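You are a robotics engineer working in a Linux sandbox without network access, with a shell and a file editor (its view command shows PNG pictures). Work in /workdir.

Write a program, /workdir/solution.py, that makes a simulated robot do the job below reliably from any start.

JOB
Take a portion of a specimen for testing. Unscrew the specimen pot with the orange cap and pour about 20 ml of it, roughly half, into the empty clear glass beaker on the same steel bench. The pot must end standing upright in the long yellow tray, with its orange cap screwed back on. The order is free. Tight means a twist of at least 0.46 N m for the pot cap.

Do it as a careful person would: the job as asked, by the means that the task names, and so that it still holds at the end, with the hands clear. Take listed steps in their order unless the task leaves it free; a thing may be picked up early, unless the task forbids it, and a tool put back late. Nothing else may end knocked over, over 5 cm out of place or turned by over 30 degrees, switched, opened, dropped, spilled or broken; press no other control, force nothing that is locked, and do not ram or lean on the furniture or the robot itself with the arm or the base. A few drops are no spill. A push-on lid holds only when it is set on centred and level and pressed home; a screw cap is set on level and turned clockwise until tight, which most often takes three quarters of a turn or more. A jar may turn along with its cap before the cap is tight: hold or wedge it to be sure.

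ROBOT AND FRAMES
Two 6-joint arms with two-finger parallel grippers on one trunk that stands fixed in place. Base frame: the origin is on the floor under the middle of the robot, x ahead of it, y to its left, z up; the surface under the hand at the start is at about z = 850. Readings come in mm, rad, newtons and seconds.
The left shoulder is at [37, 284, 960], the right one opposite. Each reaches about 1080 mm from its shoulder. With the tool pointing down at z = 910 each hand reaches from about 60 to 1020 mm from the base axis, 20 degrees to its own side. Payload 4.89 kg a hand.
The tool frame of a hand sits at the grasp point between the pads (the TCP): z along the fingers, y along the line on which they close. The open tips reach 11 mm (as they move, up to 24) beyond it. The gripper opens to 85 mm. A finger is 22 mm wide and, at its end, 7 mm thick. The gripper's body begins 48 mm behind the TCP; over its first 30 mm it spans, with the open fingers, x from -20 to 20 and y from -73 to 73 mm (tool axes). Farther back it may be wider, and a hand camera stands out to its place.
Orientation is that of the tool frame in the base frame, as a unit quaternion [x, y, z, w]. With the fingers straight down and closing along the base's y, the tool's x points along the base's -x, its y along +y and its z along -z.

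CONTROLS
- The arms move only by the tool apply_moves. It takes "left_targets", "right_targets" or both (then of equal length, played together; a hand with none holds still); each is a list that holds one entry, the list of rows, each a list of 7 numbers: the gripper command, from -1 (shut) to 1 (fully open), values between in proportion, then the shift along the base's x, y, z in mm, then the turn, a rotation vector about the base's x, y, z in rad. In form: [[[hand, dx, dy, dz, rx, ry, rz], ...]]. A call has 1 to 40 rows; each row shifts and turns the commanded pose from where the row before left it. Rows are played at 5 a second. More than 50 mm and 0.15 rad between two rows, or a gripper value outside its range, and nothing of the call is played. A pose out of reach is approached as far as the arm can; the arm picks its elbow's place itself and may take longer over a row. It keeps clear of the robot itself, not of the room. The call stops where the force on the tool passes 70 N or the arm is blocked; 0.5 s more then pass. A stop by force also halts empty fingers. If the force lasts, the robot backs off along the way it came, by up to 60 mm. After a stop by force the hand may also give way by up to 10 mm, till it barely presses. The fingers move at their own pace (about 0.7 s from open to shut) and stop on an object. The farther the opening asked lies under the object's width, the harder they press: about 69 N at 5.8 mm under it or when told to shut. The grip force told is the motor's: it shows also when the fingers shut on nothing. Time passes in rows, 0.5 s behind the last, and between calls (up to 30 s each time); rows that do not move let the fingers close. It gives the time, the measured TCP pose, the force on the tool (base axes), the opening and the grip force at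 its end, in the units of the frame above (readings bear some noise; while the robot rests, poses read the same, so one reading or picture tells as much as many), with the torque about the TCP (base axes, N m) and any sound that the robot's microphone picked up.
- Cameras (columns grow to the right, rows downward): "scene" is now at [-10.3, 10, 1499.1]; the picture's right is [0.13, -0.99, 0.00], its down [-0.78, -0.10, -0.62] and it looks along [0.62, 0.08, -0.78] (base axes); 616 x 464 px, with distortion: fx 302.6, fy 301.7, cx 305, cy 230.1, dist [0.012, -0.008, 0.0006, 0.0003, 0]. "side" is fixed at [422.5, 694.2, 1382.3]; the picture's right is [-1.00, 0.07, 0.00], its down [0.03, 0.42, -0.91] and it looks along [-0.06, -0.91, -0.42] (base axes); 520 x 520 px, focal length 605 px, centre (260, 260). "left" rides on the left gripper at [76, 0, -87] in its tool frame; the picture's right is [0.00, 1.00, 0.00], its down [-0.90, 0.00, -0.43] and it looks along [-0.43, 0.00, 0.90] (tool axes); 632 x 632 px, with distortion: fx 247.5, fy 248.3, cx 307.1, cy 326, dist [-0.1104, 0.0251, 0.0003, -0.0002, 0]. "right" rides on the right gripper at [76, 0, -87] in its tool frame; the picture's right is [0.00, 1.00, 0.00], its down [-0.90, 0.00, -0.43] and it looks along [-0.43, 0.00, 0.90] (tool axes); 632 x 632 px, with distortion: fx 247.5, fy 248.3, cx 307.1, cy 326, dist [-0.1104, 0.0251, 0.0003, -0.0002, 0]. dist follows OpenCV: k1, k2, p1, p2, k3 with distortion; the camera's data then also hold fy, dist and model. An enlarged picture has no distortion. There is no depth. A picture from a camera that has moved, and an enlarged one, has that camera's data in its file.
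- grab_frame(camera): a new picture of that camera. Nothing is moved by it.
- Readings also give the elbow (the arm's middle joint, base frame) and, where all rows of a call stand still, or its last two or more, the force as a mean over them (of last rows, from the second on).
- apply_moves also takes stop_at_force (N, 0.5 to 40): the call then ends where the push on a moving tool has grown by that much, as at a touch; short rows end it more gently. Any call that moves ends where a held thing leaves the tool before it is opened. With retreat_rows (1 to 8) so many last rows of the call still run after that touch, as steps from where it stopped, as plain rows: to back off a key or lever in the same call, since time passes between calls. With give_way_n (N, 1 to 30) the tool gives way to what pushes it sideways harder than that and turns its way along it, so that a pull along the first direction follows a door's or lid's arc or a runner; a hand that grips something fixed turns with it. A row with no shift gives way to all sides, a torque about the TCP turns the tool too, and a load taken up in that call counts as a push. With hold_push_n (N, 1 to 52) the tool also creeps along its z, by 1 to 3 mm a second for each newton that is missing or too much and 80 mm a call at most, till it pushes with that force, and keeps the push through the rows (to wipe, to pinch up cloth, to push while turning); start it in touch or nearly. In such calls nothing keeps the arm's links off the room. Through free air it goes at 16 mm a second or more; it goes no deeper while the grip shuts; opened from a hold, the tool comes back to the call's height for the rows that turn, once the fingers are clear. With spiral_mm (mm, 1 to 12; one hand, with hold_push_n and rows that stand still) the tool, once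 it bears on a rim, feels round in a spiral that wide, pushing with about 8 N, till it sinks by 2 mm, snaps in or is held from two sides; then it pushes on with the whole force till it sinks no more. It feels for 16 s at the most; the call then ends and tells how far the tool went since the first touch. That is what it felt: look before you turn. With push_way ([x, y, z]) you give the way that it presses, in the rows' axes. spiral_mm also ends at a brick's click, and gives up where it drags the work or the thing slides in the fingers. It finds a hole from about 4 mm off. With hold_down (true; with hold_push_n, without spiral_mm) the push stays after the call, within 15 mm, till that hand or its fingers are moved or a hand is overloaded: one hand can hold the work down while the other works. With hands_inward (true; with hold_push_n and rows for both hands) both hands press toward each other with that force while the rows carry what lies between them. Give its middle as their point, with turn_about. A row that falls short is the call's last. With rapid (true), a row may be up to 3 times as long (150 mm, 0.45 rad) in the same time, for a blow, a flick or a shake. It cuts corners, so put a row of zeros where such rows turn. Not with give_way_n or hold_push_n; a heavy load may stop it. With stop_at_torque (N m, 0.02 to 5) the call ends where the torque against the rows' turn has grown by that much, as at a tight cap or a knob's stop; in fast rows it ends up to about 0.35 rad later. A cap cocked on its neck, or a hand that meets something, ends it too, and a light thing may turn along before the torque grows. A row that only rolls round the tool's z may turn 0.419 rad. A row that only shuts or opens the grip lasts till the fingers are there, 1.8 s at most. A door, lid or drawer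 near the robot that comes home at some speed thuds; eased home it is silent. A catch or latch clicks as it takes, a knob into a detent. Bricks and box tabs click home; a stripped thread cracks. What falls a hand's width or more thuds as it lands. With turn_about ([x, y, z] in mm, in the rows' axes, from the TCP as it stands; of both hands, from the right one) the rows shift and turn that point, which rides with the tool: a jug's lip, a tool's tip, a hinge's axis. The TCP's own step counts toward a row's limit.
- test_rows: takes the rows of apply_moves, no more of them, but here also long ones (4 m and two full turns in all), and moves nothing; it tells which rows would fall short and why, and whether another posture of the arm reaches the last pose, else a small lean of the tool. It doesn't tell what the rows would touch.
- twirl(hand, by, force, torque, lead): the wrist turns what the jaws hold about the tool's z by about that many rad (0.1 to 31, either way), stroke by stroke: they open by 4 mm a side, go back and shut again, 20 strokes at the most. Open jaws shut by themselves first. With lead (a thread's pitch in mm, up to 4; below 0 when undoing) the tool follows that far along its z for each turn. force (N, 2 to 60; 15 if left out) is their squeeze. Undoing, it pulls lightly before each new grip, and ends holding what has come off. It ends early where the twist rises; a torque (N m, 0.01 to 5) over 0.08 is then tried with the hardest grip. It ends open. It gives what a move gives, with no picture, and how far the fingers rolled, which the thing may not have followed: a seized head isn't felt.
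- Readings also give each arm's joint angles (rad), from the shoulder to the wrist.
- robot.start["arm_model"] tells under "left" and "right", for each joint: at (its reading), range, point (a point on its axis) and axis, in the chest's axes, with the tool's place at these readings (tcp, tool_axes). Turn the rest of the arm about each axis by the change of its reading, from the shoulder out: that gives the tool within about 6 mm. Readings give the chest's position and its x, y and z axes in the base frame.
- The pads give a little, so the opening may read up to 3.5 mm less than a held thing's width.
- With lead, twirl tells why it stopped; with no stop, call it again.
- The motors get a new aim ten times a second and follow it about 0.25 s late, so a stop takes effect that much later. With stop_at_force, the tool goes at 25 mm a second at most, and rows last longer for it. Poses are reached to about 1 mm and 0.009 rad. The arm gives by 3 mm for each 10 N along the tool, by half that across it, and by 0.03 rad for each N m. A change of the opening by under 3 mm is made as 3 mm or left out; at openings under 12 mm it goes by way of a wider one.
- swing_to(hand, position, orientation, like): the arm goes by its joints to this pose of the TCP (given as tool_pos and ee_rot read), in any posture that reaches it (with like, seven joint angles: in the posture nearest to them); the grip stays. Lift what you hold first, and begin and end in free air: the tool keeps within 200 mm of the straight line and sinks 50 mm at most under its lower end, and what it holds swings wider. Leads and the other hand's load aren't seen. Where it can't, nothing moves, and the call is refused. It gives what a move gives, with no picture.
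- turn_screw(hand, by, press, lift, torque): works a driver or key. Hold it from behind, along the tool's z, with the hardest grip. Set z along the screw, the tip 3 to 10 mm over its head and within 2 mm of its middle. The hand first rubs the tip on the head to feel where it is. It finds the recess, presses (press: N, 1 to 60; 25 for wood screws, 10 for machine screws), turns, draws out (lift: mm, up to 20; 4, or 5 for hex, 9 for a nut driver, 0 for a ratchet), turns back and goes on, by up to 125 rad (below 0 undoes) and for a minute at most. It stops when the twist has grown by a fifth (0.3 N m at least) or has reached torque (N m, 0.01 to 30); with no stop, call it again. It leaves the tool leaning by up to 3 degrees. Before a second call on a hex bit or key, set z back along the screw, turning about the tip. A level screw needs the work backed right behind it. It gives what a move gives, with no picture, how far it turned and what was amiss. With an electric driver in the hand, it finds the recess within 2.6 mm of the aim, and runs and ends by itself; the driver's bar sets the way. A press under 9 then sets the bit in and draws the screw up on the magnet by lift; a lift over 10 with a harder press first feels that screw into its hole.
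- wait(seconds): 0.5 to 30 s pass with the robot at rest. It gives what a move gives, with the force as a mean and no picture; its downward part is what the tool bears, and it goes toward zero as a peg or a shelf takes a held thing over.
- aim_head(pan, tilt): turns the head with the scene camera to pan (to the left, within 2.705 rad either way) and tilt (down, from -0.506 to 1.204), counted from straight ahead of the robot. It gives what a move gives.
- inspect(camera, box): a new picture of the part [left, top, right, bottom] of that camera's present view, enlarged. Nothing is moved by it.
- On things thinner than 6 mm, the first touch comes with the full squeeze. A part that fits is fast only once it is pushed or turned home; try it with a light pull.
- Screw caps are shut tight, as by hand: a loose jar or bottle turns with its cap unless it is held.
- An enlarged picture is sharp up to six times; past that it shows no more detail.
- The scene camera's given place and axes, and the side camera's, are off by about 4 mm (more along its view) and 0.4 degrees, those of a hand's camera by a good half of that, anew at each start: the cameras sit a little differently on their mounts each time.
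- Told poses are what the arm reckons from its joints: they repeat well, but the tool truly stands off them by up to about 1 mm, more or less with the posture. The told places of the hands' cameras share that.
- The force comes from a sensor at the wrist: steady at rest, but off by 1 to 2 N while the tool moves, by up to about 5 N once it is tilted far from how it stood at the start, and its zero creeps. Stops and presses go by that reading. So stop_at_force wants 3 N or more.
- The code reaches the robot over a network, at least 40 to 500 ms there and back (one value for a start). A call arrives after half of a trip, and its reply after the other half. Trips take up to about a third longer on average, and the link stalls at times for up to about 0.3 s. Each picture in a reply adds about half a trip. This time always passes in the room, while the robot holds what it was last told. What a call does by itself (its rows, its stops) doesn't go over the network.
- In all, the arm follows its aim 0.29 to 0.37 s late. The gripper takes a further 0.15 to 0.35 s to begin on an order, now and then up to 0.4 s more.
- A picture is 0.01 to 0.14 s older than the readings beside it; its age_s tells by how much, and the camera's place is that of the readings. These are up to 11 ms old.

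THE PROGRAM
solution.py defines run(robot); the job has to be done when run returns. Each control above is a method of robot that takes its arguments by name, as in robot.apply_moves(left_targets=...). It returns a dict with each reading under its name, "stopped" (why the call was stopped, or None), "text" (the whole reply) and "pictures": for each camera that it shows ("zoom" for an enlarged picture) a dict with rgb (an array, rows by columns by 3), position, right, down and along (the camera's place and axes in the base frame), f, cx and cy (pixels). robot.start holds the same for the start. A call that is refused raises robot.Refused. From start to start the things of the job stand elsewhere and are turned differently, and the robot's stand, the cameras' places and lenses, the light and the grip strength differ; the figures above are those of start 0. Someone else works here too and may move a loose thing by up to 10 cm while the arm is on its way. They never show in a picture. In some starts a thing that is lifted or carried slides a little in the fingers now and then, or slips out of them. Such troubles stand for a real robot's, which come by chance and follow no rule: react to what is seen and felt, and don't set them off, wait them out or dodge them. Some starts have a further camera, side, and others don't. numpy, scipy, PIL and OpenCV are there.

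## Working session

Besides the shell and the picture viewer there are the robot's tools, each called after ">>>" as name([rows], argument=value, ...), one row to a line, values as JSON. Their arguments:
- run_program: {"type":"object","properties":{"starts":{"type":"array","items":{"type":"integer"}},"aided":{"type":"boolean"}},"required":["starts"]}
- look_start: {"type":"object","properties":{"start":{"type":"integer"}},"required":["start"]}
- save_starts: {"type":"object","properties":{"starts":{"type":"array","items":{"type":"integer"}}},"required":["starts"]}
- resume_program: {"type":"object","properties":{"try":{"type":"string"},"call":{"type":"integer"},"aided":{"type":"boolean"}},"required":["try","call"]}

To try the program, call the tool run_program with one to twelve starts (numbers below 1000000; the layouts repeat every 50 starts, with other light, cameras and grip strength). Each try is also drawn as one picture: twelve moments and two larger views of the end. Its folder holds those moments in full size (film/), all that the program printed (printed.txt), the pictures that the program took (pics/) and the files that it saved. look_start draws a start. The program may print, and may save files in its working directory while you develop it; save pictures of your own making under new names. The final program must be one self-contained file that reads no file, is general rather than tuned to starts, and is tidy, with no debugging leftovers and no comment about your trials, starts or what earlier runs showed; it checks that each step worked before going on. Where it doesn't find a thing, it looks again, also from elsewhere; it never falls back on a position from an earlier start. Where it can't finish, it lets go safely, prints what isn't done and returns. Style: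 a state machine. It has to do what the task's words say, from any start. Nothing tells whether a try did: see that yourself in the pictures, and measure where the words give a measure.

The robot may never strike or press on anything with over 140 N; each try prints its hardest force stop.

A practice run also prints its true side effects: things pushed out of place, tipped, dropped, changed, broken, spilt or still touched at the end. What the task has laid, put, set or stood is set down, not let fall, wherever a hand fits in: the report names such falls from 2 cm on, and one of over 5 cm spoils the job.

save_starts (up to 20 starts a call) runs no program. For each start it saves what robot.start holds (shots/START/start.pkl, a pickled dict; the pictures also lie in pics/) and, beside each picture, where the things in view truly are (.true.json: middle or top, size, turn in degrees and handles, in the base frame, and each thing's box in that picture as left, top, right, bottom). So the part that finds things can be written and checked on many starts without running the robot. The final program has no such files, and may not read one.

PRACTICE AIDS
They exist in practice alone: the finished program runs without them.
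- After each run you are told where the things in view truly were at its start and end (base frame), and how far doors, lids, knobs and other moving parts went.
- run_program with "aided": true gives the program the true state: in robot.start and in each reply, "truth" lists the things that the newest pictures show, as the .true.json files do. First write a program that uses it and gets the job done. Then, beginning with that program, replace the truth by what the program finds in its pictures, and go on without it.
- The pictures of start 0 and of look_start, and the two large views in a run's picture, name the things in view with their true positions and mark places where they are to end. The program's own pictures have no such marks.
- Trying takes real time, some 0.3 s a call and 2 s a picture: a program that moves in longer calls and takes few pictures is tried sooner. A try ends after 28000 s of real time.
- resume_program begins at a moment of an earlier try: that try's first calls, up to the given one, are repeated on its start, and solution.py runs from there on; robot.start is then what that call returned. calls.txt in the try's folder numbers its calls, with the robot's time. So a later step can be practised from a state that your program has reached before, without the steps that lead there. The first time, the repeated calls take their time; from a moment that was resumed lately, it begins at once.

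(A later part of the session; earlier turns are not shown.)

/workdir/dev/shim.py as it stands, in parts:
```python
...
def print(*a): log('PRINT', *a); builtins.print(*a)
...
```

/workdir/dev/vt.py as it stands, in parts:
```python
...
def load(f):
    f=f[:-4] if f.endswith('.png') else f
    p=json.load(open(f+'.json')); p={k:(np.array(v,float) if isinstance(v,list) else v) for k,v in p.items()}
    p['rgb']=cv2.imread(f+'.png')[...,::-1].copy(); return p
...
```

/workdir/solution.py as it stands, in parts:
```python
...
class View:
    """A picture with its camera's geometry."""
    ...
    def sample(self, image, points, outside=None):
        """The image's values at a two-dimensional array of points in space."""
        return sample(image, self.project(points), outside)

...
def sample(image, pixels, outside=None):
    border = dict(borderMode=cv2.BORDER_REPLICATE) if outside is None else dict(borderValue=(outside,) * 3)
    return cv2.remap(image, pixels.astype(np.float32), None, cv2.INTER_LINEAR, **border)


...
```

```bash
cd /workdir && ls runs/022_start43/pics | grep png | tr '\n' ' '; echo; cut -c1-150 runs/022_start43/calls.txt | head -220; ls shots | head -60 | tr '\n' ' '; ls dev
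```

```text
000_left.png 000_right.png 000_scene.png 000_side.png 007_scene.png 009_scene.png 011_scene.png 012_zoom.png 013_scene.png 014_zoom.png 015_scene.png 016_zoom.png 019_left.png 020_left.png 021_zoom.png 025_left.png 026_zoom.png 030_left.png 031_zoom.png 035_left.png 036_zoom.png 044_right.png 045_right.png 046_zoom.png 050_right.png 051_zoom.png 055_right.png 056_zoom.png 060_right.png 061_zoom.png 066_right.png 067_right.png 068_zoom.png 074_right.png 075_zoom.png 077_right.png 078_zoom.png 087_right.png 088_zoom.png 097_right.png 098_zoom.png 100_left.png 101_zoom.png 105_right.png 106_zoom.png 108_left.png 109_zoom.png 114_right.png 115_zoom.png 117_left.png 118_zoom.png 123_right.png 124_zoom.png 126_left.png 127_zoom.png 131_right.png 132_zoom.png 141_right.png 142_zoom.png 148_right.png 149_zoom.png 150_left.png 155_left.png 156_zoom.png 159_left.png 160_zoom.png 161_left.png 162_zoom.png 164_left.png 165_zoom.png 166_left.png 167_zoom.png 172_left.png 173_zoom.png 175_left.png 176_zoom.png 177_left.png 178_zoom.png 183_left.png 184_zoom.png 186_left.png 187_zoom.png 188_left.png 189_zoom.png 194_left.png 195_zoom.png 198_left.png 199_zoom.png 202_right.png 203_zoom.png 206_right.png 207_zoom.png 223_right.png 224_zoom.png 230_right.png 231_zoom.png 233_left.png 234_zoom.png 239_right.png 240_zoom.png 242_left.png 243_zoom.png 248_right.png 252_right.png 253_zoom.png 262_right.png 265_right.png 266_right.png 267_zoom.png 
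1 1.2 s apply_moves
2 2.1 s apply_moves
3 4.5 s apply_moves
4 5.4 s apply_moves
5 6.6 s aim_head
6 6.7 s grab_frame
7 7.8 s aim_head
8 7.9 s grab_frame
9 9.2 s aim_head
10 9.2 s grab_frame
11 9.4 s inspect
12 9.6 s grab_frame
13 9.7 s inspect
14 9.9 s grab_frame
15 10.1 s inspect
16 12.3 s apply_moves
17 13.3 s apply_moves
18 13.4 s grab_frame
19 13.5 s grab_frame
20 13.7 s inspect
21 16.9 s apply_moves
22 17.9 s apply_moves
23 17.9 s grab_frame
24 18.1 s inspect
25 21.9 s apply_moves
26 22.9 s apply_moves
27 23.0 s grab_frame
28 23.1 s inspect
29 26.9 s apply_moves
30 27.9 s apply_moves
31 28.0 s grab_frame
32 28.1 s inspect
33 29.9 s apply_moves
34 34.1 s apply_moves
35 35.1 s apply_moves
36 38.6 s apply_moves
37 39.6 s apply_moves
38 39.6 s grab_frame
39 39.8 s grab_frame
40 39.9 s inspect
41 44.8 s apply_moves
42 45.7 s apply_moves
43 45.8 s grab_frame
44 46.0 s inspect
45 49.8 s apply_moves
46 50.8 s apply_moves
47 50.8 s grab_frame
48 51.0 s inspect
49 54.8 s apply_moves
50 55.8 s apply_moves
51 55.9 s grab_frame
52 56.0 s inspect
53 57.3 s apply_moves
54 59.8 s apply_moves
55 60.8 s apply_moves
56 60.9 s grab_frame
57 61.0 s grab_frame
58 61.1 s inspect
59 62.6 s apply_moves
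60 64.0 s apply_moves
61 64.9 s apply_moves
62 65.9 s apply_moves
63 66.0 s grab_frame
64 66.1 s inspect
65 67.9 s apply_moves
66 68.0 s grab_frame
67 68.1 s inspect
68 69.2 s apply_moves
69 71.6 s apply_moves
70 72.7 s apply_moves
71 75.7 s apply_moves
72 77.8 s apply_moves
73 78.8 s apply_moves
74 78.9 s grab_frame
75 79.0 s inspect
76 80.1 s apply_moves
77 81.0 s apply_moves
78 84.2 s apply_moves
79 86.4 s apply_moves
80 90.3 s apply_moves
81 91.3 s apply_moves
82 91.4 s grab_frame
83 91.5 s inspect
84 92.6 s apply_moves
85 92.7 s grab_frame
86 92.8 s inspect
87 98.2 s apply_moves
88 99.2 s apply_moves
89 99.2 s grab_frame
90 99.4 s inspect
91 100.5 s apply_moves
92 100.5 s grab_frame
93 100.7 s inspect
94 101.7 s apply_moves
95 104.8 s apply_moves
96 105.8 s apply_moves
97 105.9 s grab_frame
98 106.0 s inspect
99 107.1 s apply_moves
100 107.2 s grab_frame
101 107.3 s inspect
102 108.3 s apply_moves
103 113.3 s apply_moves
104 114.2 s apply_moves
105 114.3 s grab_frame
106 114.5 s inspect
107 115.5 s apply_moves
108 115.6 s grab_frame
109 115.8 s inspect
110 122.8 s apply_moves
111 123.7 s apply_moves
112 123.8 s grab_frame
113 124.0 s inspect
114 125.0 s apply_moves
115 126.4 s apply_moves
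116 127.9 s apply_moves
117 130.3 s apply_moves
118 131.7 s apply_moves
119 138.3 s apply_moves
120 138.3 s grab_frame
121 138.5 s inspect
122 139.5 s apply_moves
123 141.5 s apply_moves
124 143.3 s apply_moves
125 151.4 s apply_moves
126 151.5 s grab_frame
127 151.7 s inspect
128 151.9 s grab_frame
129 153.7 s apply_moves
130 154.8 s apply_moves
131 156.6 s apply_moves
132 157.6 s apply_moves
133 157.6 s grab_frame
134 157.8 s inspect
135 160.5 s apply_moves
136 160.6 s grab_frame
137 160.7 s inspect
138 161.0 s grab_frame
139 161.2 s inspect
140 163.0 s apply_moves
141 163.1 s grab_frame
142 163.2 s inspect
143 163.5 s grab_frame
144 163.6 s inspect
145 165.3 s apply_moves
146 172.2 s apply_moves
147 173.8 s apply_moves
148 173.9 s grab_frame
149 174.0 s inspect
150 175.2 s apply_moves
151 175.2 s grab_frame
152 175.4 s inspect
153 175.7 s grab_frame
154 175.8 s inspect
155 177.4 s apply_moves
156 184.4 s apply_moves
157 185.9 s apply_moves
158 186.0 s grab_frame
159 186.2 s inspect
160 187.5 s apply_moves
161 187.6 s grab_frame
162 187.7 s inspect
163 188.0 s grab_frame
164 188.1 s inspect
165 189.6 s apply_moves
166 196.5 s apply_moves
167 197.9 s apply_moves
168 198.0 s grab_frame
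169 198.1 s inspect
170 200.0 s apply_moves
171 202.6 s apply_moves
172 202.7 s grab_frame
173 202.8 s inspect
174 204.8 s apply_moves
175 205.7 s apply_moves
176 206.0 s grab_frame
177 206.1 s inspect
178 207.4 s apply_moves
179 207.5 s grab_frame
180 207.6 s inspect
181 208.7 s apply_moves
182 210.4 s apply_moves
183 216.2 s apply_moves
184 223.2 s apply_moves
185 224.4 s apply_moves
186 225.4 s apply_moves
187 226.5 s apply_moves
188 227.4 s apply_moves
189 228.7 s apply_moves
190 229.7 s apply_moves
191 231.2 s apply_moves
192 232.8 s apply_moves
193 233.7 s apply_moves
194 234.7 s apply_moves
195 234.8 s grab_frame
196 234.9 s inspect
197 236.0 s apply_moves
198 237.3 s apply_moves
199 239.9 s apply_moves
200 240.8 s apply_moves
201 240.9 s grab_frame
202 241.1 s inspect
203 242.1 s apply_moves
204 242.2 s grab_frame
205 242.3 s inspect
206 243.4 s apply_moves
207 248.6 s apply_moves
208 249.6 s apply_moves
209 249.7 s grab_frame
210 249.8 s inspect
211 250.9 s apply_moves
212 250.9 s grab_frame
213 251.1 s inspect
214 253.3 s apply_moves
215 256.5 s apply_moves
216 259.2 s apply_moves
217 260.2 s apply_moves
218 260.3 s grab_frame
219 262.0 s apply_moves
220 263.0 s apply_moves
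0 1 10 11 12 13 14 15 16 17 18 19 2 20 21 22 23 24 25 26 27 28 29 3 30 31 32 33 34 35 36 37 38 39 4 5 6 7 8 9 c1.py
ds.py
e1.py
e2.py
e3.py
e4.py
e5.py
e6.py
e7.py
e8.py
e9.py
ed.py
g1.py
g2.py
inject.py
lib.py
main.py
main_v021.py
mont.py
pf.py
shim.py
t_bk.py
t_bk2.py
t_cap.py
t_lab.py
t_lev.py
t_lev2.py
t_lv.py
t_tr.py
t_ty.py
t_v.py
vision.py
vt.py
x1.py
```

```bash
cd /workdir && cat > /tmp/lv.py <<'E'
import glob, os, json, sys, numpy as np, cv2
sys.path.insert(0,'/workdir')
import solution as S
rows=[]
for d in sorted(glob.glob('runs/022_start4*')):
    z=[]
    for f in sorted(glob.glob(d+'/pics/*_zoom.png')):
        j=json.load(open(f[:-4]+'.json'))
        p=np.array(j.get('position',[0,0,0]))
        dist=np.linalg.norm((p-S.STATION)[:2])
        if 150<dist<185 and 1140<p[2]<1200: z.append((f,j))
    print(d,[os.path.basename(f)[:3] for f,_ in z])
    rows.append((d,z))
tiles=[[],[]]
for d,z in rows:
    nums=[int(os.path.basename(f)[:3]) for f,_ in z]
    gap=int(np.argmax(np.diff(nums)))
    for k,(f,j) in enumerate((z[gap],z[-1])):
        pic=dict(j); pic['rgb']=cv2.imread(f)
        v=S.View(pic)
        to=v.origin-S.STATION; to[2]=0; to/=np.linalg.norm(to)
        side=np.cross(S.UP,to)
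        xs=np.arange(-25,25,0.2); hs=np.arange(76,-6,-0.2)
        pts=S.STATION+to*16+xs[None,:,None]*side+hs[:,None,None]*S.UP
        im=v.sample(v.rgb,pts).astype(np.uint8).copy()
        for h in range(0,70,10):
            y=int((76-h)/0.2); cv2.line(im,(0,y),(12,y),(0,0,255),1); cv2.putText(im,str(h),(13,y+4),0,0.35,(0,0,255),1)
        cv2.putText(im,d[-2:]+(' before' if k==0 else ' after'),(60,14),0,0.5,(0,255,0),1)
        tiles[k].append(im)
a=np.vstack([np.hstack(tiles[0][:5]),np.hstack(tiles[1][:5])]); b=np.vstack([np.hstack(tiles[0][5:]),np.hstack(tiles[1][5:])])
cv2.imwrite('view/final_lv_a.png',a); cv2.imwrite('view/final_lv_b.png',b)
E
python3 /tmp/lv.py
```

```text
runs/022_start40 ['022', '047', '069', '103', '111', '120', '129', '217', '226']
runs/022_start41 ['108', '116', '125', '134', '223', '231']
runs/022_start42 ['102', '110', '119', '128', '214', '223']
runs/022_start43 ['021', '046', '101', '109', '118', '127', '234', '243']
runs/022_start44 ['102', '110', '119', '128', '213', '222', '246']
runs/022_start45 ['101', '109', '118', '127', '217', '225']
runs/022_start46 ['099', '107', '116', '125', '212', '221']
runs/022_start47 ['101', '109', '118', '127', '216', '225']
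runs/022_start48 ['100', '108', '117', '126', '212', '221']
runs/022_start49 ['103', '111', '120', '129', '218', '227', '251']
```

```bash
cd /workdir && sed -i "s/if 150<dist<185 and 1140<p\[2\]<1200:/if 150<dist<185 and 1140<p[2]<1200 and j['along'][2]>-0.5:/" /tmp/lv.py && python3 /tmp/lv.py
```

```text
runs/022_start40 ['103', '111', '120', '129', '217', '226']
runs/022_start41 ['108', '116', '125', '134', '223', '231']
runs/022_start42 ['102', '110', '119', '128', '214', '223']
runs/022_start43 ['101', '109', '118', '127', '234', '243']
runs/022_start44 ['102', '110', '119', '128', '213', '222']
runs/022_start45 ['101', '109', '118', '127', '217', '225']
runs/022_start46 ['099', '107', '116', '125', '212', '221']
runs/022_start47 ['101', '109', '118', '127', '216', '225']
runs/022_start48 ['100', '108', '117', '126', '212', '221']
runs/022_start49 ['103', '111', '120', '129', '218', '227']
```

View /workdir/view/final_lv_a.png

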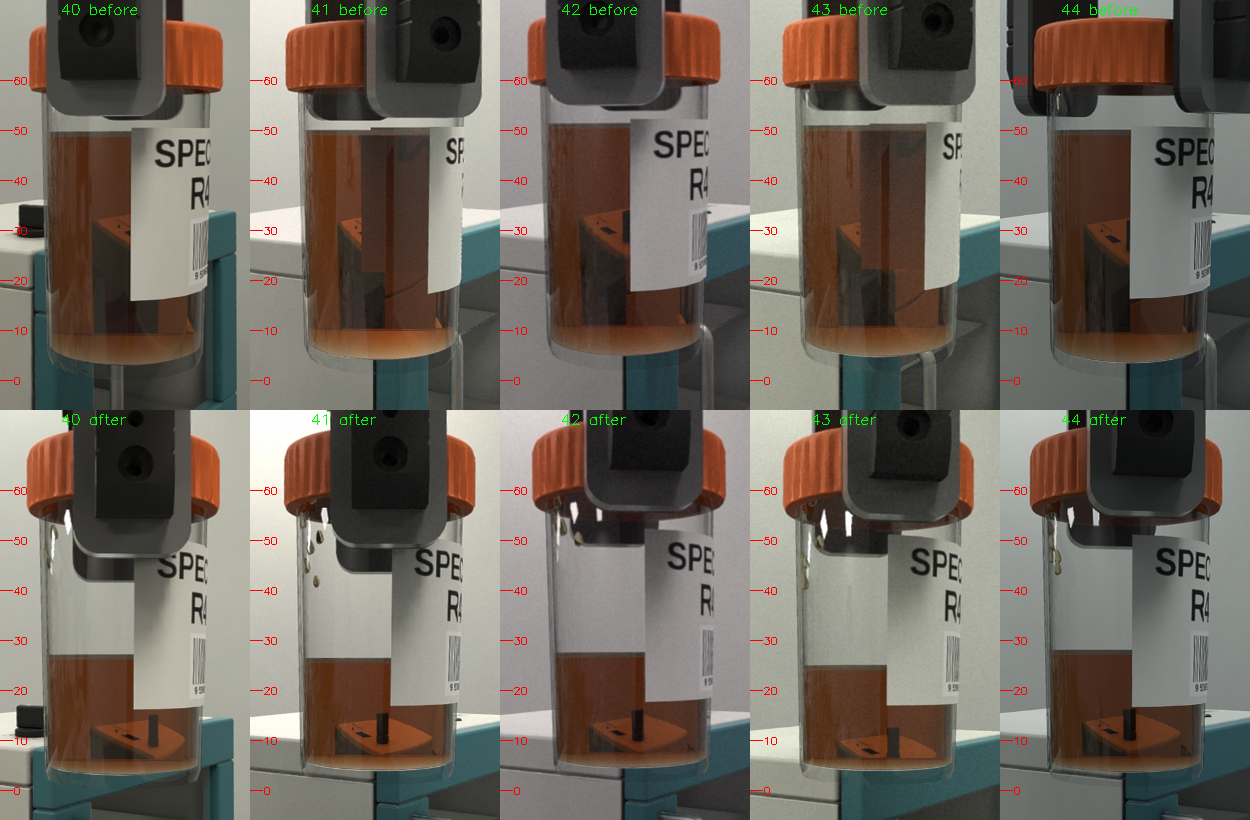

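View /workdir/view/final_lv_b.png

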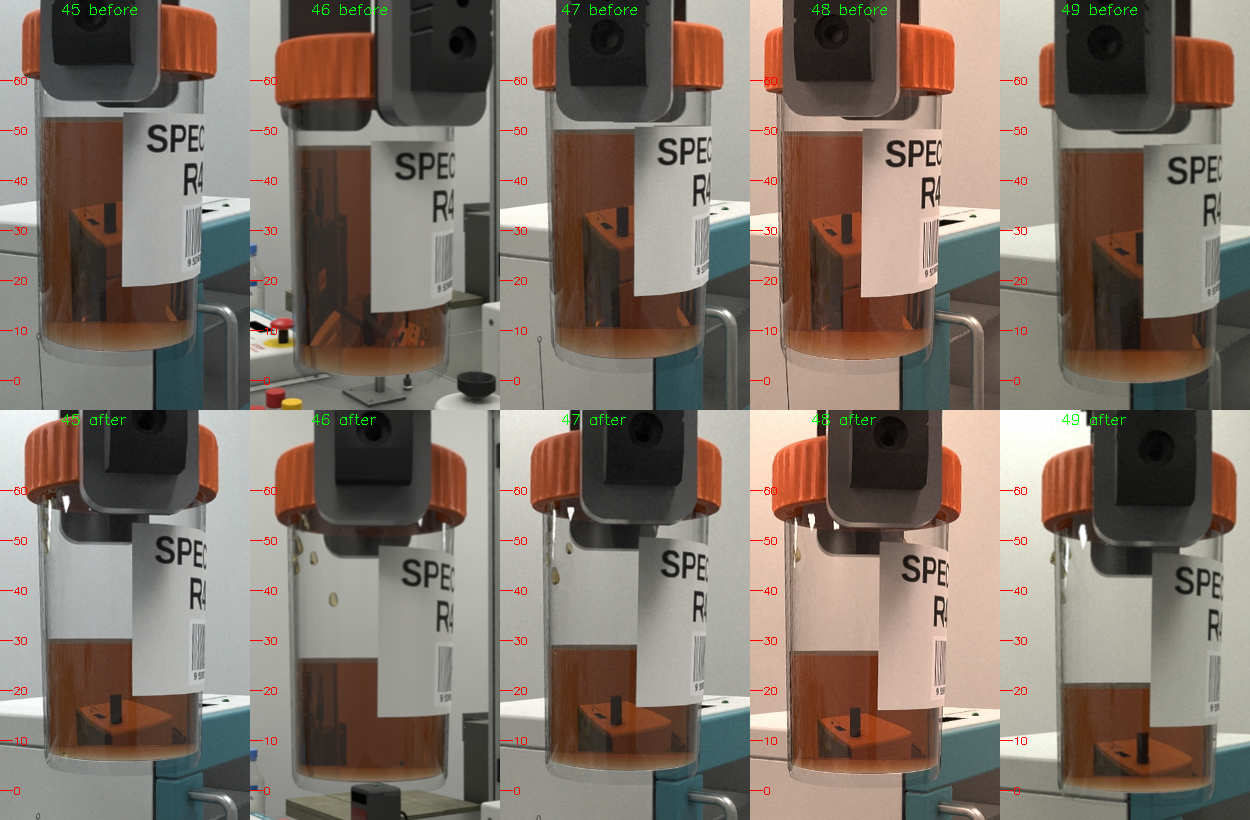

